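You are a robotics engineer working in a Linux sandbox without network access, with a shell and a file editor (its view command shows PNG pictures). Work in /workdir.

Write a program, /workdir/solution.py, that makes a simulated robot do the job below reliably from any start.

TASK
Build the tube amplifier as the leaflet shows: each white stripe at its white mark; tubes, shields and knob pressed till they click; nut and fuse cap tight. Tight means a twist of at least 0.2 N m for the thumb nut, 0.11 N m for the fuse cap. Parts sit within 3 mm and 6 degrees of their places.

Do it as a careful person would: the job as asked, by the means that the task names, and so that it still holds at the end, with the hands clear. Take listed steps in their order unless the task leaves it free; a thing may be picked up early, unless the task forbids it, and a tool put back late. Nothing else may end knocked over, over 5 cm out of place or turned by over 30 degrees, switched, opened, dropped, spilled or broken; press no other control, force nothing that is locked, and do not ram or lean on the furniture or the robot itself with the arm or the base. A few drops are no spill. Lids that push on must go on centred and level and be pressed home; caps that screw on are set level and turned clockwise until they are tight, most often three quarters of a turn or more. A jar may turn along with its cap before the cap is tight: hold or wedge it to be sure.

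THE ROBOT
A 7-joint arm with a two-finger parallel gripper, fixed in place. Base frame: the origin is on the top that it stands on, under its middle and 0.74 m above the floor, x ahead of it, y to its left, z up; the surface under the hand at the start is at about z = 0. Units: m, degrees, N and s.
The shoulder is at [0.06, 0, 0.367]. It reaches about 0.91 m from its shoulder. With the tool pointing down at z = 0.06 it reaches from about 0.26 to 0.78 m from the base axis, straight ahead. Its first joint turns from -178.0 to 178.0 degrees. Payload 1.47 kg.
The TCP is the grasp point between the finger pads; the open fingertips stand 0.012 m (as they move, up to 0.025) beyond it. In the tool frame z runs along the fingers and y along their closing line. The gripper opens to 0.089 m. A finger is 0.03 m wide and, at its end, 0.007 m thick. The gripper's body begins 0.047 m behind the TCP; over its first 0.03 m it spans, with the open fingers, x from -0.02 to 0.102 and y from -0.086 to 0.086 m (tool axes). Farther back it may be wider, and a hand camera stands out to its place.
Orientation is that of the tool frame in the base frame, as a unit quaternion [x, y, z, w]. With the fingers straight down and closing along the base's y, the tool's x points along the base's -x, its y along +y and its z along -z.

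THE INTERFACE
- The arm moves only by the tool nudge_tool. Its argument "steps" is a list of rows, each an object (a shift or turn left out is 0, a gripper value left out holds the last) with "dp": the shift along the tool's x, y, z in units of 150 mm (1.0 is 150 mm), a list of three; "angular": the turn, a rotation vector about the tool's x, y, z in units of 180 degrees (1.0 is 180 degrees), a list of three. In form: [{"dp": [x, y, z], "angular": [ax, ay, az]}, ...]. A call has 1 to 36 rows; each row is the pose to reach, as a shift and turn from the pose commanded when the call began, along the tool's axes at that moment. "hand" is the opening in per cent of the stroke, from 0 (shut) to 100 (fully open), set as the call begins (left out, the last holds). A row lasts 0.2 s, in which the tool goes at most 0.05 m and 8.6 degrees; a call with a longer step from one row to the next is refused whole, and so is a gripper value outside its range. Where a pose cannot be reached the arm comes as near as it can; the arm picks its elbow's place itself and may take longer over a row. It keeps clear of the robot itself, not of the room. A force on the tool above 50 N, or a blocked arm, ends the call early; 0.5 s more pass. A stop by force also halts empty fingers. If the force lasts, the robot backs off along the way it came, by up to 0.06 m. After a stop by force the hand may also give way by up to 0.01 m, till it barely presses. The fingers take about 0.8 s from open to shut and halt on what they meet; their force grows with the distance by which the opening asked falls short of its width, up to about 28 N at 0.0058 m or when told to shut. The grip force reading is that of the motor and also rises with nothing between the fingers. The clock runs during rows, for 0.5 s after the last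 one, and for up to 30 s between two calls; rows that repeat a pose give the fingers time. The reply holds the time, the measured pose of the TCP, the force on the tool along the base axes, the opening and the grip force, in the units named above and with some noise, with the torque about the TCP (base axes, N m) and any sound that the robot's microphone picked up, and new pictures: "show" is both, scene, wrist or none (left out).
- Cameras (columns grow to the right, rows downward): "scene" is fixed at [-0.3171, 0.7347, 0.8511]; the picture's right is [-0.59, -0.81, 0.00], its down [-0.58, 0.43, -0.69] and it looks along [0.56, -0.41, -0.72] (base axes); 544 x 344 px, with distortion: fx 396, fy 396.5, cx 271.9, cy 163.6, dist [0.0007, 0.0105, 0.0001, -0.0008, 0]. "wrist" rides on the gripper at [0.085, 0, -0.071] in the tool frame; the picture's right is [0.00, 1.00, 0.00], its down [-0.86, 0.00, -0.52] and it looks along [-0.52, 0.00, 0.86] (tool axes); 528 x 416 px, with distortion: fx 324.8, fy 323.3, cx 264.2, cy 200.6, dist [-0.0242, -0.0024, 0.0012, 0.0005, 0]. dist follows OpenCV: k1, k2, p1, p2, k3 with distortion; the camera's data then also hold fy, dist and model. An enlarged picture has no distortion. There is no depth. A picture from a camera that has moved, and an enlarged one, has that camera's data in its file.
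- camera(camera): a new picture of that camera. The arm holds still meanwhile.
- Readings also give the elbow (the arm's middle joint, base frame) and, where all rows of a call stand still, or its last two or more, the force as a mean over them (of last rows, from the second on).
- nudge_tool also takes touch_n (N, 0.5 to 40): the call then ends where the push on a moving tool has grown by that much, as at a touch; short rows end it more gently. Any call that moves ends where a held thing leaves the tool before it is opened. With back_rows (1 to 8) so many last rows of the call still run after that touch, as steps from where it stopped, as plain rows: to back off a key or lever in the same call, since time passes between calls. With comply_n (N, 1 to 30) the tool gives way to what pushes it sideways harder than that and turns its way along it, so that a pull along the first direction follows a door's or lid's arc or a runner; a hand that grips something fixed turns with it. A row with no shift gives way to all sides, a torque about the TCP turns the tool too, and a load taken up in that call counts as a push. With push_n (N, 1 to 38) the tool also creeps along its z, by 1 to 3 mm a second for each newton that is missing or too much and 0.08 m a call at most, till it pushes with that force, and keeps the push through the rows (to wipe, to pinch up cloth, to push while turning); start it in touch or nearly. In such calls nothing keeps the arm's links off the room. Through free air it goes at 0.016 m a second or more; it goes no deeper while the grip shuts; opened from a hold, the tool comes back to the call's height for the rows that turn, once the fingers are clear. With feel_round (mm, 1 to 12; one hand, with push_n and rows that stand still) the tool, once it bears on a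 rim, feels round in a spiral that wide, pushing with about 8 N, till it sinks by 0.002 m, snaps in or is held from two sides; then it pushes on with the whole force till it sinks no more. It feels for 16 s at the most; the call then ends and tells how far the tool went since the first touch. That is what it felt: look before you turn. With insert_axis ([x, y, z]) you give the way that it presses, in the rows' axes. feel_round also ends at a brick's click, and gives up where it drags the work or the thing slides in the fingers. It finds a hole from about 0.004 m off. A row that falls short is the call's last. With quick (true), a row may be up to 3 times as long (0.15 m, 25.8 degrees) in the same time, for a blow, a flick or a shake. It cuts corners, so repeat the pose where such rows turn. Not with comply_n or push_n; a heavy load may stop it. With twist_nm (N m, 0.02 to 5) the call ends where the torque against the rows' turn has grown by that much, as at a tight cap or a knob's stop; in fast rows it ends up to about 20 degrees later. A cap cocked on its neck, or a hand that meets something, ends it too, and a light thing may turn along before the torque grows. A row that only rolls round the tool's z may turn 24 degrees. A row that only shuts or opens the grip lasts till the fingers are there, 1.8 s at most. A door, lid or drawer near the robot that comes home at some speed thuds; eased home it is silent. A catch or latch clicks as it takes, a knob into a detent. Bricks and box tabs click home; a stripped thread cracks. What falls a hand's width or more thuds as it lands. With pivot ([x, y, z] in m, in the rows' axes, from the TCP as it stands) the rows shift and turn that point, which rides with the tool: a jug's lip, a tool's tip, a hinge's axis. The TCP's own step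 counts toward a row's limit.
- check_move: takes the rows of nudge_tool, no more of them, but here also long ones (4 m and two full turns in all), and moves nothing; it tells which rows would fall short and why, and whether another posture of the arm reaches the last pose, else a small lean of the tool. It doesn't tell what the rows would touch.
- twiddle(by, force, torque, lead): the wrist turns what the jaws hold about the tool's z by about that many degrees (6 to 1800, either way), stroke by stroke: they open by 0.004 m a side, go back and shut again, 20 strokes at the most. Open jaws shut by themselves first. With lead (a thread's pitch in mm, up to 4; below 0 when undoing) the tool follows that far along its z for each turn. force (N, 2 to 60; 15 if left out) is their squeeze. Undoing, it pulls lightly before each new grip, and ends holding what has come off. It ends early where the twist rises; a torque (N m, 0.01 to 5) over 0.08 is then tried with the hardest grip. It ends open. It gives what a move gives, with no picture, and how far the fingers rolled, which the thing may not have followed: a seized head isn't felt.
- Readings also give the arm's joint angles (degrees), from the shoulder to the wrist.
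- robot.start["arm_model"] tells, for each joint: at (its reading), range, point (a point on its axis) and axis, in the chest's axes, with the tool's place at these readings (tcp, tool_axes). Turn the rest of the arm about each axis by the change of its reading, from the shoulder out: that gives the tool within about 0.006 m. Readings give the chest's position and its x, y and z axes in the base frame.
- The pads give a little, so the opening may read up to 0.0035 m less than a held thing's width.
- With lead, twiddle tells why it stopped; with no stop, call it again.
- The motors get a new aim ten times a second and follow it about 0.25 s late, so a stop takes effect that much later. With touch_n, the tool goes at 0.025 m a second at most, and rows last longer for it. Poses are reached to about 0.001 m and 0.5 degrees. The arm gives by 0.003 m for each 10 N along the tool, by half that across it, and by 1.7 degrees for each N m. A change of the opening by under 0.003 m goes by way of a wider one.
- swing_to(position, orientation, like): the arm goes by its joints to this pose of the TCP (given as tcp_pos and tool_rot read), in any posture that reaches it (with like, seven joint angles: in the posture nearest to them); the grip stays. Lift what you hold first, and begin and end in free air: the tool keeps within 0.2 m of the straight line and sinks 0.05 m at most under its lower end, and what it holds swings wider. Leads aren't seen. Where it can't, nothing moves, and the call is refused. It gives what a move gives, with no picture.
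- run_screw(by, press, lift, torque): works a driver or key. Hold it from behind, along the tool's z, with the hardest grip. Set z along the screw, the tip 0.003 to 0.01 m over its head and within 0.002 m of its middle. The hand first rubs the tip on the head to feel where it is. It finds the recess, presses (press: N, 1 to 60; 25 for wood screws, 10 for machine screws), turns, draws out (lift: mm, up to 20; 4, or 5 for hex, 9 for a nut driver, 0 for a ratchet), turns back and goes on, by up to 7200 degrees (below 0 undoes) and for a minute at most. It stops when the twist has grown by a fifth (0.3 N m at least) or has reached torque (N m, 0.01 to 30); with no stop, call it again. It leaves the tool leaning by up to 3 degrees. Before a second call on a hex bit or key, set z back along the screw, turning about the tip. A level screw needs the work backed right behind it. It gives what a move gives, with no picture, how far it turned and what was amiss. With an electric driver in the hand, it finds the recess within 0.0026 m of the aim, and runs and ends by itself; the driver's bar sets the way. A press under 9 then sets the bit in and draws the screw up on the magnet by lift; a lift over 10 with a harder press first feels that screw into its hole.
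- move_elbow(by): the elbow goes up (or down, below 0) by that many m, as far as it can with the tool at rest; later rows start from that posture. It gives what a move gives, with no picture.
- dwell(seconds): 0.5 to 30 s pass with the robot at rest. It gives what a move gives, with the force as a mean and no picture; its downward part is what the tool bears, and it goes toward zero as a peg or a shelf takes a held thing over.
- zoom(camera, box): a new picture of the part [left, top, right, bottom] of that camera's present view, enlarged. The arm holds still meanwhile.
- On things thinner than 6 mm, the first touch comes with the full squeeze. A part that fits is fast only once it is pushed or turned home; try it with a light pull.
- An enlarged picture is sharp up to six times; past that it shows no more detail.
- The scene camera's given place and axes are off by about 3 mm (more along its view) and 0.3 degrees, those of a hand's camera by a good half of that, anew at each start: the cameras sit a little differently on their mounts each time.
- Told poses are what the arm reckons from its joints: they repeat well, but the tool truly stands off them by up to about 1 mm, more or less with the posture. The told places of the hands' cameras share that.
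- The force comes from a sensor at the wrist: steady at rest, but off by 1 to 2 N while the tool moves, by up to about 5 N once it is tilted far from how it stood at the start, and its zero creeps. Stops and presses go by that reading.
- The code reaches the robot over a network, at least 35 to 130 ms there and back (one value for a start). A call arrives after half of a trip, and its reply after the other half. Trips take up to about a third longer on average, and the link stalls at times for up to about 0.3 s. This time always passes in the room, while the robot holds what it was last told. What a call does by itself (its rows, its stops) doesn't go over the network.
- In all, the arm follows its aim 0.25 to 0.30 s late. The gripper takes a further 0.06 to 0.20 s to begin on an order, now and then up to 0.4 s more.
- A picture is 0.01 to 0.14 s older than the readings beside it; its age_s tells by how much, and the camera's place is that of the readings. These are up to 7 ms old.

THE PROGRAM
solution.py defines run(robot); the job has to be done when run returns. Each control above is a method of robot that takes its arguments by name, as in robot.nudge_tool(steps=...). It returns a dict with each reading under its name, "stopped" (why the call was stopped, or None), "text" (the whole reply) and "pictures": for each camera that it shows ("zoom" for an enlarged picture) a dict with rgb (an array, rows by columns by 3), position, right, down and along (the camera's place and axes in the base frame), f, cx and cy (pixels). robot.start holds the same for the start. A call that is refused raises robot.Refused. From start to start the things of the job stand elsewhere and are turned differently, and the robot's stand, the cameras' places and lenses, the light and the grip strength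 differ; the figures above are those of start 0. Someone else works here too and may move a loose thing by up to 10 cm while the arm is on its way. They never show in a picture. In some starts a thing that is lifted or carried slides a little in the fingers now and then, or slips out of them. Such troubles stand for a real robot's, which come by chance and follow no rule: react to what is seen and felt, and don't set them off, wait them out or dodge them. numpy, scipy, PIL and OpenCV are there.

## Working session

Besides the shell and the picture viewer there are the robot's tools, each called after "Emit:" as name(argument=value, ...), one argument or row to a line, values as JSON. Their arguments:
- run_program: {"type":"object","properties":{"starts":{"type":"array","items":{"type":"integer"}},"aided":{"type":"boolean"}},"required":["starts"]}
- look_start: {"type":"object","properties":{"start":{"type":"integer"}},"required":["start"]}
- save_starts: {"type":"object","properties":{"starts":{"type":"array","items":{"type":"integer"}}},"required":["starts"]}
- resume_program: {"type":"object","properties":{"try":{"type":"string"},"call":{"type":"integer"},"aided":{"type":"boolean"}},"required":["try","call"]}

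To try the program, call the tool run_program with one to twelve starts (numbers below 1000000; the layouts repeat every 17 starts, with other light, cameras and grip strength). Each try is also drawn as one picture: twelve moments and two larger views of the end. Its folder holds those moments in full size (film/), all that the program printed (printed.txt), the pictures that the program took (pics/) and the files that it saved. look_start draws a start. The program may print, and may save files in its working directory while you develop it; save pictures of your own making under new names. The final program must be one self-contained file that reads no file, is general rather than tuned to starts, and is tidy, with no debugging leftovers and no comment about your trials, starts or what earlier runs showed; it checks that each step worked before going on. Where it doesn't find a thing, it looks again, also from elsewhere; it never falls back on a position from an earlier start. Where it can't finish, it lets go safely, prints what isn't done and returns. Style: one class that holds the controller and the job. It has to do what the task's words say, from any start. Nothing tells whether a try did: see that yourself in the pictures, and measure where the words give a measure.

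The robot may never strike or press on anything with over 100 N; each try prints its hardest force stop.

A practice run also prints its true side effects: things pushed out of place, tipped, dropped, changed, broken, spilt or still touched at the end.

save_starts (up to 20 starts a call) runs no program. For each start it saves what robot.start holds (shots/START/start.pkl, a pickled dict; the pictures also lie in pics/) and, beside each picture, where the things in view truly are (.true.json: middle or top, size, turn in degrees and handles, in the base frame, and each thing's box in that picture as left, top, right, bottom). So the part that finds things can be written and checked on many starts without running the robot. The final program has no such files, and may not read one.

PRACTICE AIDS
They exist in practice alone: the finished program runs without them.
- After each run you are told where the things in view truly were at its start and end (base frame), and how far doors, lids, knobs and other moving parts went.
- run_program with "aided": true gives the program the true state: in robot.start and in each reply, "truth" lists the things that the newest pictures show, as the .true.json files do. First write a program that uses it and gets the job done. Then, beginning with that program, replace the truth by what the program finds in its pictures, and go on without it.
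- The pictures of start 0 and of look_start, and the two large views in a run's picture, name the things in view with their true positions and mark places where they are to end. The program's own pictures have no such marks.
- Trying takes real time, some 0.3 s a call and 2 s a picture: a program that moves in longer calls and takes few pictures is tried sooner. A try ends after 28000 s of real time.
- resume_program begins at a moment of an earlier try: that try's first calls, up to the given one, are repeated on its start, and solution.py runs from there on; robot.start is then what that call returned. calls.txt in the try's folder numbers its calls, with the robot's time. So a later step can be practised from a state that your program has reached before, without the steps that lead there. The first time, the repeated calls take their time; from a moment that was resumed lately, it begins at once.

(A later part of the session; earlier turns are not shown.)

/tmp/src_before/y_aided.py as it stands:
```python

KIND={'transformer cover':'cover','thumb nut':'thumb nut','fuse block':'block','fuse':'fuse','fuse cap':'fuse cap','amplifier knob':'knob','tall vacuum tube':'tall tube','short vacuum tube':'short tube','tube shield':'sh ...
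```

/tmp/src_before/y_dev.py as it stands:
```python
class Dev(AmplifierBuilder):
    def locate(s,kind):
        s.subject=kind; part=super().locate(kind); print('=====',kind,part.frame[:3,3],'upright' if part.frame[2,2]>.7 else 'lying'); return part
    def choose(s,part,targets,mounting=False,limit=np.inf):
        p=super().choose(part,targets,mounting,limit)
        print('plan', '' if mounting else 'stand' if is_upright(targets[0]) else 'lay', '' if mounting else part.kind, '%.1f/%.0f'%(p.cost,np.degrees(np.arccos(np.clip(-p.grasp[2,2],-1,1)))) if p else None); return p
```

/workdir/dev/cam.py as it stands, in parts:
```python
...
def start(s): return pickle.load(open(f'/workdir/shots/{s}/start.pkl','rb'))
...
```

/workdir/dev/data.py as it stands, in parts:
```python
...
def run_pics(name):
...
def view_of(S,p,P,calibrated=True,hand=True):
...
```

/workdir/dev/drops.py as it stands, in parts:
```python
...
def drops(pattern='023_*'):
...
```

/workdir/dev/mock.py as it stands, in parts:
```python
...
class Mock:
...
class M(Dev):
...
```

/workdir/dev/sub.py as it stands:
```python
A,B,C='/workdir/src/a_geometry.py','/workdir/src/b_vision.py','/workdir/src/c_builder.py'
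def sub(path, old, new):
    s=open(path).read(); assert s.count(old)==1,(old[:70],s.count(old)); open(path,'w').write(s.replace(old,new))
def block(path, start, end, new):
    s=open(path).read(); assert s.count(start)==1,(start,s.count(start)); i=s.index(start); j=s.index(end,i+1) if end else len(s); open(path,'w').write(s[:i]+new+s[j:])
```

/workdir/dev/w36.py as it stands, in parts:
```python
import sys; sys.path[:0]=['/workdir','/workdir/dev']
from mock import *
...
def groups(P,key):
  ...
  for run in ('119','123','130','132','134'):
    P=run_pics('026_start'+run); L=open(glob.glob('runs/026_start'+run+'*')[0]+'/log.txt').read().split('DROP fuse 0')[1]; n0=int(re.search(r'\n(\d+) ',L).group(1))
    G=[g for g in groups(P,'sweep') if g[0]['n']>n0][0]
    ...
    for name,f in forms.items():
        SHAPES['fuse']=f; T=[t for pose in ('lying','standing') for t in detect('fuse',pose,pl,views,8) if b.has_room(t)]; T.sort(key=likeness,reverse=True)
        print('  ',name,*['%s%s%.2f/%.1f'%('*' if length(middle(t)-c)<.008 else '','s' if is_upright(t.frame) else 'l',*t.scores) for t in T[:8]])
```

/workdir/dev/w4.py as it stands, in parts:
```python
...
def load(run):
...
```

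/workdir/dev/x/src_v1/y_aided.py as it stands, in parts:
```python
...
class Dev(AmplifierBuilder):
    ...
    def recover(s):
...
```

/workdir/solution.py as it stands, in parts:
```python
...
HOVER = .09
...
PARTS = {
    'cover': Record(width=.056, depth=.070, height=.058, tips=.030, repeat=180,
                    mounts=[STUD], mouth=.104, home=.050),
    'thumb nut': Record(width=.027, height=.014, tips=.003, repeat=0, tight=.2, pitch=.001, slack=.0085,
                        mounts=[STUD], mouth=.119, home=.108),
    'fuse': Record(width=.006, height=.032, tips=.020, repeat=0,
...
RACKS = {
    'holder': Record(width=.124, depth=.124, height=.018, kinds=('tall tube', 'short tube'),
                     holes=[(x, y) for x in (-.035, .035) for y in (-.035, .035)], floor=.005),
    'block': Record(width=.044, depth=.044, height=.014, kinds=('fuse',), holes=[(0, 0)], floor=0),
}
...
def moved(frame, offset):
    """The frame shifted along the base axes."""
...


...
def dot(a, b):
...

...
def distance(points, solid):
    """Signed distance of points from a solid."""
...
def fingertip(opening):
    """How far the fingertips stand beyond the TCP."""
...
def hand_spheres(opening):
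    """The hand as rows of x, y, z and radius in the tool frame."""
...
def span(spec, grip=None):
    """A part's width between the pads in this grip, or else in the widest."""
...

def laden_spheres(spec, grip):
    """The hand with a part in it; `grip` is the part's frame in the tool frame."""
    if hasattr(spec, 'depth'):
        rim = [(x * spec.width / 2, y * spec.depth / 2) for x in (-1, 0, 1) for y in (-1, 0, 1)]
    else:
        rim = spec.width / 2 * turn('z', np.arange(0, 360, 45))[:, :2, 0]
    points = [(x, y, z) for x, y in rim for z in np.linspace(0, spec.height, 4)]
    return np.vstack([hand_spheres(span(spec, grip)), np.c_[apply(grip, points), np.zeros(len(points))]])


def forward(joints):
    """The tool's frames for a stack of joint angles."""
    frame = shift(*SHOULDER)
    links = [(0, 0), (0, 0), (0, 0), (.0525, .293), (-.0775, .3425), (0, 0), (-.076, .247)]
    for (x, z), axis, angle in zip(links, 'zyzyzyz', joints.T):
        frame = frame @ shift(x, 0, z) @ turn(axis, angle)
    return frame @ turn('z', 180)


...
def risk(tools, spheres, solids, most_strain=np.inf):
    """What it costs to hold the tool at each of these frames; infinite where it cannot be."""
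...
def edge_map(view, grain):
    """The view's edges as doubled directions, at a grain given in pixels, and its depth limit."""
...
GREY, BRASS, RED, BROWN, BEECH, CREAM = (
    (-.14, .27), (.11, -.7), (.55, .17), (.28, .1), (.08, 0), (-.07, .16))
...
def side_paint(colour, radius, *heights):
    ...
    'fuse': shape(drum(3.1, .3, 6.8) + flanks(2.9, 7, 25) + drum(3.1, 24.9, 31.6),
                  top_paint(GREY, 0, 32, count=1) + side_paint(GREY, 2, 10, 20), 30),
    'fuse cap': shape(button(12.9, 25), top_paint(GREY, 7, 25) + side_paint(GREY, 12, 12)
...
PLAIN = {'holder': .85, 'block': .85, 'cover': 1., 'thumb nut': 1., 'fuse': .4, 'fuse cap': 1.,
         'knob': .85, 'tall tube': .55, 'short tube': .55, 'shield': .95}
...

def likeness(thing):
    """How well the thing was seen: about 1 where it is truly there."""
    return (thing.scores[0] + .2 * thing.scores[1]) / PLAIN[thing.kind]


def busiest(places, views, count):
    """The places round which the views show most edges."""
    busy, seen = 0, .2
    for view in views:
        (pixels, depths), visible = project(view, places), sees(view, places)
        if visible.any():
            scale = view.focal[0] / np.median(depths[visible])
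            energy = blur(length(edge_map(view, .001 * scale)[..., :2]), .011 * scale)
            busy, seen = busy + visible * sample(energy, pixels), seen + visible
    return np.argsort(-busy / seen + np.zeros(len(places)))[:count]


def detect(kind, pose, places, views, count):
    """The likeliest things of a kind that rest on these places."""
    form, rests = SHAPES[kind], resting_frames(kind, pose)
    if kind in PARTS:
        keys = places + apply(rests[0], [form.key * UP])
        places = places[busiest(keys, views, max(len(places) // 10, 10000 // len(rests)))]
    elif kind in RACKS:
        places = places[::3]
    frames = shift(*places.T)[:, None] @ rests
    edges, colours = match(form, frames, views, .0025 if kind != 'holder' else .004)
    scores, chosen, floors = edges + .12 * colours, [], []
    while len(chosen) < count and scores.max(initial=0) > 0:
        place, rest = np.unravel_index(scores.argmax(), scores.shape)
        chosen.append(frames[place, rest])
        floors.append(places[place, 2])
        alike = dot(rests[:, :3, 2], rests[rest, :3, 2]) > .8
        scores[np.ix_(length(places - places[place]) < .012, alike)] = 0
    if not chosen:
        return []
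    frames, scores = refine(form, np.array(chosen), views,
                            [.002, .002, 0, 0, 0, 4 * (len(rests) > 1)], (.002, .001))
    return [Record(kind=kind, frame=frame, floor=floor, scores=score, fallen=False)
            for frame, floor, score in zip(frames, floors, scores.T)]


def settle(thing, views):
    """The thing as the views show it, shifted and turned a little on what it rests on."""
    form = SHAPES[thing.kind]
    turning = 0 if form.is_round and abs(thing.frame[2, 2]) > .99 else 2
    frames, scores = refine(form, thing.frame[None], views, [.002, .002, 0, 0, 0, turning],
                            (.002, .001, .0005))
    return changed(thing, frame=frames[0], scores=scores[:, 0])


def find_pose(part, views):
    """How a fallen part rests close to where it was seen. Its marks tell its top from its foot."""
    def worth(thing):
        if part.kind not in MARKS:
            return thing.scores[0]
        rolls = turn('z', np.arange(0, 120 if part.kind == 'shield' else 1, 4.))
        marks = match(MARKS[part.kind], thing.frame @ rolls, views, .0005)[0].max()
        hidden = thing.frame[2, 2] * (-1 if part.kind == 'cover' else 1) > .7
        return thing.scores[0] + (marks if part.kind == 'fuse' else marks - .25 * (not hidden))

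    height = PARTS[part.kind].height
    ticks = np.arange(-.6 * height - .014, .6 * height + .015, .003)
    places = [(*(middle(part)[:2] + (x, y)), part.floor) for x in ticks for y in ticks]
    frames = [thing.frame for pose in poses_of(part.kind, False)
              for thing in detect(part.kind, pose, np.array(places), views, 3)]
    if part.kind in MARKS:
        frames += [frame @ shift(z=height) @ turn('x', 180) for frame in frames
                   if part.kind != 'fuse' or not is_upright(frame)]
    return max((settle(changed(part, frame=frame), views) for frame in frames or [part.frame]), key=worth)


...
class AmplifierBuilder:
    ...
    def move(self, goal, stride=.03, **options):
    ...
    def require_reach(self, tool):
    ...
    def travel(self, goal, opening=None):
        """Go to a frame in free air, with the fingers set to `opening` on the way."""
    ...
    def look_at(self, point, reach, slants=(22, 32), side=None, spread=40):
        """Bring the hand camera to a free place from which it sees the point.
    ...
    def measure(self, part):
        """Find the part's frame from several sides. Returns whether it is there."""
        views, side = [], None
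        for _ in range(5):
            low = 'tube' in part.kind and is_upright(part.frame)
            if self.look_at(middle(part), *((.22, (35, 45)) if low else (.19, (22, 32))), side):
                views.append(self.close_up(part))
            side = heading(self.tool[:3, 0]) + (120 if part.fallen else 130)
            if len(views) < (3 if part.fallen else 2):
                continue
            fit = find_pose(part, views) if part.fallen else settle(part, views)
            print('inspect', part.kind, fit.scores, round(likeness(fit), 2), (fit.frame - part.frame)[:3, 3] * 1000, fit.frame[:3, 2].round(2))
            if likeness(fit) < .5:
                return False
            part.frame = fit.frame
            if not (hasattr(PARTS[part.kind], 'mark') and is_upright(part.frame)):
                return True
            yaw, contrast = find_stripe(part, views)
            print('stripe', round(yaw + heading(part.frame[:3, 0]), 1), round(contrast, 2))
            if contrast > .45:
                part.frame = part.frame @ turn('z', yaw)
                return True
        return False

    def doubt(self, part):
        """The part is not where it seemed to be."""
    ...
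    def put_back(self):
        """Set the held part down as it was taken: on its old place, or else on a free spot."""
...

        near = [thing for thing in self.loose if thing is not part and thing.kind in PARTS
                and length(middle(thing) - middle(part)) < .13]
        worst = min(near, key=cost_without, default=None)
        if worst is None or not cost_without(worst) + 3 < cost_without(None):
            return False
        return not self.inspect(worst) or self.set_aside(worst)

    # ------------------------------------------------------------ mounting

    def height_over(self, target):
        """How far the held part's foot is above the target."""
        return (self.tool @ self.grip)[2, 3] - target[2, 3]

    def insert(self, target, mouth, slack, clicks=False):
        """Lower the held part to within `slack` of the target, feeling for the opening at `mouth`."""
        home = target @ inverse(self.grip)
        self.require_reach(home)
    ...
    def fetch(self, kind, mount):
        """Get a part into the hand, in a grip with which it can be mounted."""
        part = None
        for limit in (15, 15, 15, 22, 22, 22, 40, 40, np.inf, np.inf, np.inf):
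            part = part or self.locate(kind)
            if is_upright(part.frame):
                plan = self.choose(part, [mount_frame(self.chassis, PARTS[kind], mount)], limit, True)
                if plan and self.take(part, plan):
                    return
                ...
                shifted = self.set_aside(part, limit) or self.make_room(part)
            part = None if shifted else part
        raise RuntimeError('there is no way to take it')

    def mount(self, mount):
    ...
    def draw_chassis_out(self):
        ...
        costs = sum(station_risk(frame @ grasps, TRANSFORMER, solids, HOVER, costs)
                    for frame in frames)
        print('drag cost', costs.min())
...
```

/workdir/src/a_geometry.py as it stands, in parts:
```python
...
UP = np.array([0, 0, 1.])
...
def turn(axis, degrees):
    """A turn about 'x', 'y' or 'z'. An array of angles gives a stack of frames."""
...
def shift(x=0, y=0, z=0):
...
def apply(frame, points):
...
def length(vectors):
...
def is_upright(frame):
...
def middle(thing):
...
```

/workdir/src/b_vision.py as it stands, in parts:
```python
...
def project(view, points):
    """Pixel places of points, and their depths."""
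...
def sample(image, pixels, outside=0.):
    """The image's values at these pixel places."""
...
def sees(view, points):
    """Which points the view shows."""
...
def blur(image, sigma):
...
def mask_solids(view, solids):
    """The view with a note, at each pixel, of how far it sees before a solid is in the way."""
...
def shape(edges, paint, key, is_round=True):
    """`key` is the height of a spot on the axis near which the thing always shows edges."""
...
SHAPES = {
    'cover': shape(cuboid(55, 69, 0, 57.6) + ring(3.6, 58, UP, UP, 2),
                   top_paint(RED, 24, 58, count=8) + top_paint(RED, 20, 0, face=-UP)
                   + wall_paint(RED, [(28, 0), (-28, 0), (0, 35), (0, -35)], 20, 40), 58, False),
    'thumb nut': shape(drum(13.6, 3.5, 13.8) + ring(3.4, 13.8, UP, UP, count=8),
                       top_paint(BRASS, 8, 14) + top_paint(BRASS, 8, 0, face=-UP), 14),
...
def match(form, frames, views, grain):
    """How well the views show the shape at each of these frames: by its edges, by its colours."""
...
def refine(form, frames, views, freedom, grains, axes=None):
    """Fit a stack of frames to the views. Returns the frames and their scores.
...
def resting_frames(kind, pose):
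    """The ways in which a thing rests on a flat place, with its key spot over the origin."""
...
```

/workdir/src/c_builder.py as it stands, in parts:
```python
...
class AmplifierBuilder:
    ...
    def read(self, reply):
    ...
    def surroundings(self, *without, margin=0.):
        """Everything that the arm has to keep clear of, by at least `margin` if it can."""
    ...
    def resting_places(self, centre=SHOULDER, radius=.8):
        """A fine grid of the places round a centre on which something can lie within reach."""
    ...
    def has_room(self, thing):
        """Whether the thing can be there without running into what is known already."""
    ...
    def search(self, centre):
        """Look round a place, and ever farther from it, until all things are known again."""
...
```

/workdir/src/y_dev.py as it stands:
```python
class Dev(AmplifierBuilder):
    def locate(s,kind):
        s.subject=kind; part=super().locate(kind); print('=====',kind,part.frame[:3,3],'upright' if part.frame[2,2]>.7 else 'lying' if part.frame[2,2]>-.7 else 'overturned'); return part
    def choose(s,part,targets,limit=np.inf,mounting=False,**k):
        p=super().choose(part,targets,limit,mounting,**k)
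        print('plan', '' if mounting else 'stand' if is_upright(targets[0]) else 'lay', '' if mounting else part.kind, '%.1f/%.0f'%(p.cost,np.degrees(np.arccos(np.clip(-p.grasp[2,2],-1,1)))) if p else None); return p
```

```bash
cd /workdir; cat > dev/w37.py <<'E'
import sys; sys.path[:0]=['/workdir','/workdir/dev']
from w36 import *
from drops import drops
def loneliness(places,views):
    total,seen=0,.3
    for view in views:
        (pixels,depths),visible=project(view,places),sees(view,places)
        if visible.any():
            scale=view.focal[0]/np.median(depths[visible]); step=max(int(.001*scale),1)
            tone=blur(view.tone,.001*scale)[::step,::step]*np.float32([2.5,2,1]); least=9
            for x,y in .02*scale/step*turn('z',np.arange(0,360,10))[:,:2,0]:
                other=cv2.warpAffine(tone,np.float32([[1,0,x],[0,1,y]]),tone.shape[1::-1],borderMode=cv2.BORDER_REPLICATE)
                least=np.minimum(least,length(tone-other))
            least=cv2.dilate(np.minimum(least,.4),np.ones((5,5)))
            total,seen=total+visible*sample(least,pixels/step),seen+visible
    return total/seen+np.zeros(len(places))
SHAPES['fuse']=shape(base,paint,16)
def det(pose,places,views,count,thr):
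    form,rests=SHAPES['fuse'],resting_frames('fuse',pose)[:18]
    keys=places+apply(rests[0],[form.key*UP]); lone=loneliness(keys,views); o=np.argsort(-lone)[:150]; o=o[lone[o]>thr]
    if not len(o): return []
    pl=(places[o][:,None]+[(x,y,0) for x in (-.001,.001) for y in (-.001,.001)]).reshape(-1,3); lone=np.repeat(lone[o],4)
    frames=shift(*pl.T)[:,None]@rests; e,c=match(form,frames,views,.0012); sc=e+.12*c; ch=[];L=[]
    while len(ch)<count and sc.max()>0:
        p,r=np.unravel_index(sc.argmax(),sc.shape); ch.append(frames[p,r]); sc[length(pl-pl[p])<.012]=0
    if not ch: return []
    f,s=refine(form,np.array(ch),views,[.001,.001,0,0,0,4*(len(rests)>1)],(.001,.0005))
    L=loneliness(apply(f,[[0,0,.016]])[:,0],views)
    return [Record(kind='fuse',frame=a,scores=b,lone=l) for a,b,l in zip(f,s.T,L)]
def show(T,c): print('  ',*['%s%s%.2f/%.1f/%.2f'%('*' if length(middle(t)-c)<.008 else '','s' if is_upright(t.frame) else 'l',*t.scores,t.lone) for t in sorted(T,key=likeness,reverse=True)[:7]])
for run in ('119','123','130','132','134'):
    P=run_pics('026_start'+run); L=open(glob.glob('runs/026_start'+run+'*')[0]+'/log.txt').read().split('DROP fuse 0')[1]; n0=int(re.search(r'\n(\d+) ',L).group(1))
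    GG=[g for g in groups(P,'sweep') if g[0]['n']>n0]
    tr=[t for p in P if p['n']>n0 for t in p['truth'] if KIND.get(t['name'])=='fuse']; c=np.array(tr[0]['centre']) if tr else np.zeros(3)
    for G in GG[:1]+[g for g in groups(P,'measure') if g[0]['n']>n0][:3]:
        r=Mock(0); b=M(r)
        for k,v in pickle.loads(G[0]['state']).items(): setattr(b,k,v)
        f=[t for t in b.loose if t.kind=='fuse']; b.loose=[t for t in b.loose if t.kind!='fuse']; t0=time.time()
        views=[mask_solids(view_of(S,p,P),b.surroundings()) for p in G]; pl=b.resting_places(np.mean([p['tool'][:3,3] for p in G],0),.3) if 'sweep' in G[0]['who'] else b.resting_places(middle(f[0]),.04)
        T=[t for pose in ('lying','standing') for t in det(pose,pl,views,8,.05) if b.has_room(t)]
        print(run,G[0]['who'][-14:],sum(sees(v,[c])[0] for v in views),'%.1fs'%(time.time()-t0),end=''); show(T,c)
D,P=drops()
for d in D:
    if d['kind']!='fuse': continue
    for k,v in pickle.loads(d['pics'][0]['state']).items(): setattr(b,k,v)
    c=np.array(d['truth']['centre']); views=[mask_solids(view_of(S,p,P),b.surroundings()) for p in d['pics']]
    T=[t for pose in ('lying','standing') for t in det(pose,b.resting_places(c,.04),views,8,.05)]
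    print(d['run'][-3:],d['truth']['tilt'],c[2],len(views),end=''); show(T,c)
E
python3 dev/w37.py
```

```text
119 r/search/sweep 5 6.4s   l0.31/0.9/0.35 l0.26/0.9/0.26 l0.26/0.9/0.31 s0.21/0.9/0.35 s0.19/1.0/0.24 s0.21/0.8/0.25 s0.15/0.9/0.28
119 nspect/measure 0 0.9s   l0.25/0.9/0.13 l0.25/0.9/0.21 l0.24/0.9/0.17 l0.23/0.9/0.25 l0.22/0.9/0.11 l0.20/0.9/0.07 s0.17/0.9/0.11
119 nspect/measure 0 0.9s   l0.19/0.9/0.07 l0.18/0.9/0.16 l0.18/0.8/0.07 s0.14/0.9/0.27 s0.15/0.8/0.23 s0.15/0.8/0.23 l0.15/0.8/0.05
119 nspect/measure 0 0.9s   s0.13/0.9/0.12 l0.14/0.9/0.06 l0.13/0.9/0.05 l0.12/0.9/0.09 l0.10/0.9/0.10 s0.09/0.9/0.15 s0.07/0.9/0.17
123 r/search/sweep 6 6.5s   *l0.41/0.9/0.38 l0.31/0.9/0.28 l0.15/0.9/0.36 s0.13/0.9/0.21 s0.04/0.9/0.30 s0.10/0.5/0.31 s0.03/0.9/0.22
123 nspect/measure 0 0.9s   l0.20/0.9/0.18 s0.16/0.9/0.19 l0.16/0.9/0.15 l0.15/0.9/0.20 l0.16/0.8/0.21 l0.11/0.9/0.17 s0.08/0.9/0.16
123 nspect/measure 0 0.9s   l0.30/0.9/0.22 l0.31/0.8/0.11 l0.29/0.8/0.10 l0.27/0.8/0.25 l0.24/0.8/0.23 l0.24/0.8/0.11 l0.19/0.8/0.11
123 nspect/measure 0 0.9s   l0.22/0.9/0.23 l0.21/0.9/0.14 l0.20/0.9/0.17 l0.18/0.9/0.27 l0.19/0.8/0.13 l0.16/0.9/0.25 s0.18/0.8/0.33
130 r/search/sweep 5 6.5s   *l0.38/0.9/0.38 l0.28/0.9/0.35 l0.28/0.9/0.35 l0.25/0.9/0.28 s0.12/0.8/0.31 l0.31/-0.2/0.24 s0.22/0.1/0.29
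130 nspect/measure 0 0.8s   l0.26/0.8/0.17 l0.24/0.9/0.29 l0.24/0.9/0.32 l0.24/0.9/0.16 l0.21/0.9/0.25 l0.22/0.8/0.23 s0.09/0.9/0.11
130 nspect/measure 0 0.8s   l0.25/0.9/0.13 l0.24/0.9/0.13 l0.24/0.9/0.21 l0.22/0.9/0.26 l0.19/0.9/0.22 s0.06/0.9/0.21 s0.05/0.9/0.07
130 nspect/measure 0 0.8s   l0.29/0.7/0.16 l0.25/0.8/0.12 l0.25/0.8/0.23 l0.23/0.8/0.20 l0.19/0.9/0.09 l0.22/0.7/0.28 s0.09/0.8/0.21
132 r/search/sweep 5 6.7s   *l0.41/0.8/0.36 l0.32/0.9/0.17 l0.26/0.9/0.36 l0.24/0.9/0.36 s0.10/0.8/0.35 s0.07/0.9/0.31 s0.06/0.8/0.38
132 nspect/measure 3 0.9s   *l0.42/0.9/0.36 *l0.31/0.8/0.35 *l0.27/0.9/0.36 s0.10/0.6/0.18 l0.16/0.2/0.09 l0.15/0.2/0.13 s0.06/0.3/0.16
132 nspect/measure 0 1.0s   l0.47/0.9/0.36 l0.47/0.9/0.36 l0.34/0.8/0.36 s0.11/0.6/0.23 s0.07/0.5/0.26 l0.09/0.1/0.05 s0.04/0.3/0.14
132 nspect/measure 0 0.9s   l0.46/0.8/0.36 l0.37/0.9/0.36 l0.33/0.8/0.36 s0.07/0.5/0.16 s0.05/0.5/0.19 l0.09/0.2/0.06 l0.05/0.3/0.05
134 r/search/sweep 6 6.6s   *l0.36/0.9/0.38 l0.22/0.9/0.35 l0.23/0.6/0.21 l0.18/0.8/0.28 s0.08/0.9/0.19 s0.10/0.8/0.20 s0.04/0.8/0.31
134 nspect/measure 0 0.9s   s0.23/0.9/0.09 l0.19/0.9/0.17 l0.19/0.9/0.13 l0.20/0.8/0.22 l0.17/0.9/0.13 l0.17/0.9/0.18 s0.06/0.9/0.10
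134 nspect/measure 0 0.9s   l0.24/0.9/0.14 l0.24/0.9/0.15 l0.17/0.9/0.22 l0.13/0.9/0.18 s0.08/0.9/0.15 s0.09/0.8/0.19 s0.07/0.9/0.12
134 nspect/measure 0 1.0s   l0.27/0.9/0.17 l0.24/0.9/0.18 l0.21/0.9/0.17 l0.21/0.8/0.03 l0.19/0.9/0.18 l0.20/0.9/0.14 s0.16/0.9/0.20
102 0 0.016 3   *s0.35/0.2/0.19 l0.32/-0.3/0.00 l0.20/0.1/0.00 l0.16/0.2/0.12 l0.16/-0.1/0.21 l0.17/-0.2/0.11 l0.07/0.2/0.08
103 0 0.066 3   *s0.42/0.8/0.24 s0.19/0.9/0.19 l0.16/0.8/0.27 l0.11/0.9/0.12 l0.14/0.8/0.19 l0.11/0.9/0.11 l0.10/0.9/0.10
108 90 0.003 3   *l0.38/0.8/0.36 l0.31/0.8/0.16 l0.30/0.7/0.20 *l0.28/0.8/0.36 *l0.26/0.8/0.36 l0.32/0.1/0.23 l0.24/0.0/0.18
112 90 0.053 3   *l0.39/0.9/0.32 *l0.34/0.9/0.27 l0.31/0.8/0.00 l0.30/0.8/0.13 l0.28/0.9/0.27 s0.22/0.8/0.00 s0.20/0.9/0.17
113 90 0.053 3   *l0.54/0.9/0.34 l0.41/0.9/0.25 *l0.40/0.9/0.35 l0.26/0.8/0.00 s0.21/0.9/0.17 l0.17/0.9/0.20 s0.13/0.8/0.27
117 90 0.053 3   *l0.50/0.9/0.36 *l0.41/0.9/0.33 *l0.30/0.9/0.36 l0.19/0.8/0.19 l0.18/0.8/0.16 l0.18/0.8/0.21 l0.17/0.9/0.16
```

```bash
cd /workdir; python3 - <<'E'
import sys; sys.path[:0]=['/workdir/dev']
from sub import *
sub(B,"side_paint(GREY, 2, 10, 20), 30),","side_paint(GREY, 2, 10, 20), 16),")
block(B,'def likeness(','def settle(','''def likeness(thing):
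    """How well the thing was seen: about 1 where it is truly there."""
    if thing.kind == 'fuse' and thing.fallen:
        return (thing.scores[0] - .12) / .3
    return (thing.scores[0] + .2 * thing.scores[1]) / PLAIN[thing.kind]


def busy_map(view, scale):
    """How many edges lie round each pixel; `scale` is in pixels to the metre."""
    return blur(length(edge_map(view, .001 * scale)[..., :2]), .011 * scale)


def spot_map(view, scale):
    """How much each pixel differs from all that lies 2 cm away, as a small thing does."""
    size, least = np.int32(view.size * 1000 / scale), .4
    tone = cv2.resize(blur(view.tone, .001 * scale), size) * np.float32([2.5, 2, 1])
    for x, y in 20 * turn('z', np.arange(0, 360, 10))[:, :2, 0]:
        other = cv2.warpAffine(tone, np.float32([[1, 0, x], [0, 1, y]]), size,
                               borderMode=cv2.BORDER_REPLICATE)
        least = np.minimum(least, np.sqrt(np.einsum('ijk,ijk->ij', tone - other, tone - other)))
    return cv2.resize(cv2.dilate(least, np.ones((5, 5))), view.size)


def likeliest(places, views, count, mapping):
    """The places that stand out most in these maps of the views."""
    total, seen = 0, .2
    for view in views:
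        (pixels, depths), visible = project(view, places), sees(view, places)
        if visible.any():
            image = mapping(view, view.focal[0] / np.median(depths[visible]))
            total, seen = total + visible * sample(image, pixels), seen + visible
    return np.argsort(-total / seen + np.zeros(len(places)))[:count]


def detect(kind, pose, places, views, count):
    """The likeliest things of a kind that rest on these places."""
    form, rests = SHAPES[kind], resting_frames(kind, pose)
    keys = places + apply(rests[0], [form.key * UP])
    if kind == 'fuse':
        places = places[likeliest(keys, views, 150, spot_map)]
        places = np.vstack([places + (x, y, 0) for x in (-.001, .001) for y in (-.001, .001)])
    elif kind in PARTS:
        places = places[likeliest(keys, views, max(len(places) // 10, 25000 // len(rests)), busy_map)]
    elif kind in RACKS:
        places = places[::3]
    frames = shift(*places.T)[:, None] @ rests
    edges, colours = match(form, frames, views, {'fuse': .0012, 'holder': .004}.get(kind, .0025))
    scores, chosen, floors = edges + .12 * colours, [], []
    while len(chosen) < count and scores.max(initial=0) > 0:
        place, rest = np.unravel_index(scores.argmax(), scores.shape)
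        chosen.append(frames[place, rest])
        floors.append(places[place, 2])
        alike = (dot(rests[:, :3, 2], rests[rest, :3, 2]) > .8) | (kind == 'fuse')
        scores[np.ix_(length(places - places[place]) < .012, alike)] = 0
    if not chosen:
        return []
    grain = .001 if kind == 'fuse' else .002
    frames, scores = refine(form, np.array(chosen), views,
                            [grain, grain, 0, 0, 0, 4 * (len(rests) > 1)], (grain, grain / 2))
    return [Record(kind=kind, frame=frame, floor=floor, scores=score, fallen=False)
            for frame, floor, score in zip(frames, floors, scores.T)]


''')
sub(B,".6 * height + .015, .003)",".6 * height + .015, .004)")
sub(B,"np.array(places), views, 3)]","np.array(places), views, 4)] + [part.frame]")
sub(B,"for frame in frames or [part.frame])","for frame in frames)")
block(A,'def laden_spheres','def forward','''def hull(spec):
    """Points on a part's outside, in its frame."""
    if hasattr(spec, 'depth'):
        rim = [(x * spec.width / 2, y * spec.depth / 2) for x in (-1, 0, 1) for y in (-1, 0, 1)]
    else:
        rim = spec.width / 2 * turn('z', np.arange(0, 360, 45))[:, :2, 0]
    return np.array([(x, y, z) for x, y in rim for z in np.linspace(0, spec.height, 4)])


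def laden_spheres(spec, grip):
    """The hand with a part in it; `grip` is the part's frame in the tool frame."""
    points = apply(grip, hull(spec))
    return np.vstack([hand_spheres(span(spec, grip)), np.c_[points, np.zeros(len(points))]])


''')
sub(C,'''            low = 'tube' in part.kind and is_upright(part.frame)
            if self.look_at(middle(part), *((.22, (35, 45)) if low else (.19, (22, 32))), side):
''','''            tube = 'tube' in part.kind and is_upright(part.frame)
            slants = (35, 45) if tube or part.fallen and part.kind == 'cover' else (22, 32)
            if self.look_at(middle(part), .22 if tube else .19, slants, side):
''')
sub(C,'''    # ------------------------------------------------------------ mounting
''','''    def draw_clear(self, part):
        """Press on the part with shut fingers and draw it away from what it rests against.

        Returns whether that could be done.
        """
        spec, solids, stroke = PARTS[part.kind], self.surroundings(part), .028
        under = np.r_[middle(part)[:2], part.floor - .003]
        ways, outline = turn('z', np.arange(0, 360, 15.)), apply(part.frame, hull(spec))
        steps = np.array([0, .25, 1])[:, None, None] * stroke * ways[:, :3, 0]
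        room, support = np.full((3, len(ways)), .04), False
        for solid in solids:
            if distance(under[None], solid)[0] < 0:
                support |= distance(under + 1.5 * steps[2], solid) < 0
            else:
                room = np.minimum(room, distance(outline + steps[:, :, None], solid).min(-1))
        gain = np.where(support & (room[1] > room[0] - .001), room[2] - room[0], 0)
        rolls = abs(part.frame[2, 2]) < .7 and not hasattr(spec, 'depth')
        yaws, aheads = map(np.ravel, np.meshgrid(*(((0, 180), (-.005, 0)) if rolls else
                                                   ((0, 90, 180, 270), (0, .005, .01)))))
        tools = (shift(*under[:2], outline[:, 2].max() + fingertip(0)) @ ways[:, None] @ shift(aheads)
                 @ turn('z', yaws) @ turn('x', 180))
        ends = moved(tools, steps[2][:, None])
        costs = risk(np.array([tools, ends, moved(tools, .04 * UP)]), hand_spheres(0), solids).max(0)
        costs += 300 * aheads + np.where(gain > .008, -600 * gain, np.inf)[:, None]
        best = np.unravel_index(costs.argmin(), costs.shape)
        print('drag', costs.min(), room[:, best[0]], yaws[best[1]], aheads[best[1]])
        if not np.isfinite(costs[best]):
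            return False
        self.travel(moved(tools[best], HOVER * UP), 0)
        self.require_reach(tools[best])
        self.move(moved(tools[best], .008 * UP))
        self.move(moved(tools[best], -.008 * UP), .002, touch_n=3)
        self.move(moved(self.tool, steps[2, best[0]]), .003, push_n=5)
        self.move(moved(self.tool, HOVER * UP), .02)
        part.frame, part.fallen = moved(part.frame, steps[2, best[0]] / 2), True
        return True

    # ------------------------------------------------------------ mounting
''')
sub(C,'''            part = None if shifted else part
        raise RuntimeError('there is no way to take it')
''','''            if shifted or limit > 15 and self.draw_clear(part):
                part = None
        if part and part.fallen:
            self.doubt(part)
        raise RuntimeError('there is no way to take it')
''')
E
cat > dev/res.py <<'E'
"""res.py snippet.py RUN:CALL [RUN:CALL ...] : solution.py that restores the state of the last picture at or before CALL (chosen by the time reading) and runs exp(b)."""
import sys,pickle,glob,base64,subprocess,zlib,re
D=[]
for a in sys.argv[2:]:
    name,call=a.split(':'); run=glob.glob('/workdir/runs/%s*'%name)[0]; call=int(call); PP=pickle.load(open(run+'/pics.pkl','rb'))
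    P=[p for p in PP if p['n']<=call][-1]; wrist=[p for p in PP if p['camera']=='wrist' and 'dist' in p['pic']][0]['pic']
    line=[l for l in open(run+'/log.txt') if l.startswith('%d '%call)][0]; pos=[float(x)/1000 for x in line.split(' p ')[1].split()[:3]]
    D.append(dict(state=P['state'],held=P['held'],grip=P['grip'],subject=P['subject'],lens=wrist,pos=pos)); print(P['n'],P['who'],P['held'],line[:150])
blob=base64.b64encode(zlib.compress(pickle.dumps(D))).decode()
subprocess.run(['/workdir/dev/mk.sh','y_aided.py','y_dev.py','z_log.py'])
open('/workdir/solution.py','a').write('''
import base64,zlib
_D=pickle.loads(zlib.decompress(base64.b64decode(%r)))
class Dev(Dev):
    def __init__(s,robot):
        d=min(_D,key=lambda d:length(np.array(d['pos'])-robot.start['tcp_pos']))
        robot.start={**robot.start,'pictures':{'wrist':{**d['lens'],'rgb':np.zeros((416,528,3))}}}
        super().__init__(robot)
        for k,v in pickle.loads(d['state']).items(): setattr(s,k,v)
        s.subject=d['subject']
        if d['held']: s.held=[p for p in s.loose if p.kind==d['held']][0]; s.grip=d['grip']
    def build(s): exp(s)
'''%blob+open(sys.argv[1]).read())
E
cat > dev/x/r1.py <<'E'
def exp(b):
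    b.tidy=False; kind=b.subject
    for a in range(3):
        try:
            if a: b.recover()
            b.fetch(kind,PARTS[kind].mounts[0]); print('All',kind); b.put_back(); return
        except RuntimeError as e: print(f'{kind}: {e}')
E
grep -n "measure" runs/026_start127/log.txt | grep -v "zoom\|check" | tail -2 | cut -c1-100;  grep -n "measure" runs/026_start132/log.txt | grep -v "zoom\|check" | tail -2 | cut -c1-100; tail -3 runs/026_start127/calls.txt | cut -c1-150
```

```text
383:297 measure/look_at/travel 2 {'hand': 78.65} t477 p 296.6 -242.5 118.7 F -0.8 0.3 -0.1 Mz -0.01 
385:299 measure/look_at/travel 2  t482 p 258.9 -208.9 104.4 F -1.0 0.3 -0.1 Mz 0.0 o69.7 q -33 -1 -1
852:689 measure/look_at/travel 2 {'hand': 78.65} t1032 p 242.9 -275.6 118.5 F 0.1 -0.1 -0.1 Mz 0.0 o
854:691 measure/look_at/travel 2  t1038 p 211.4 -232.6 118.9 F 0.1 0.3 -0.2 Mz 0.03 o69.5 q -55 -1 -
298 481.5 s swing_to
299 482.5 s nudge_tool
300 482.6 s zoom
```

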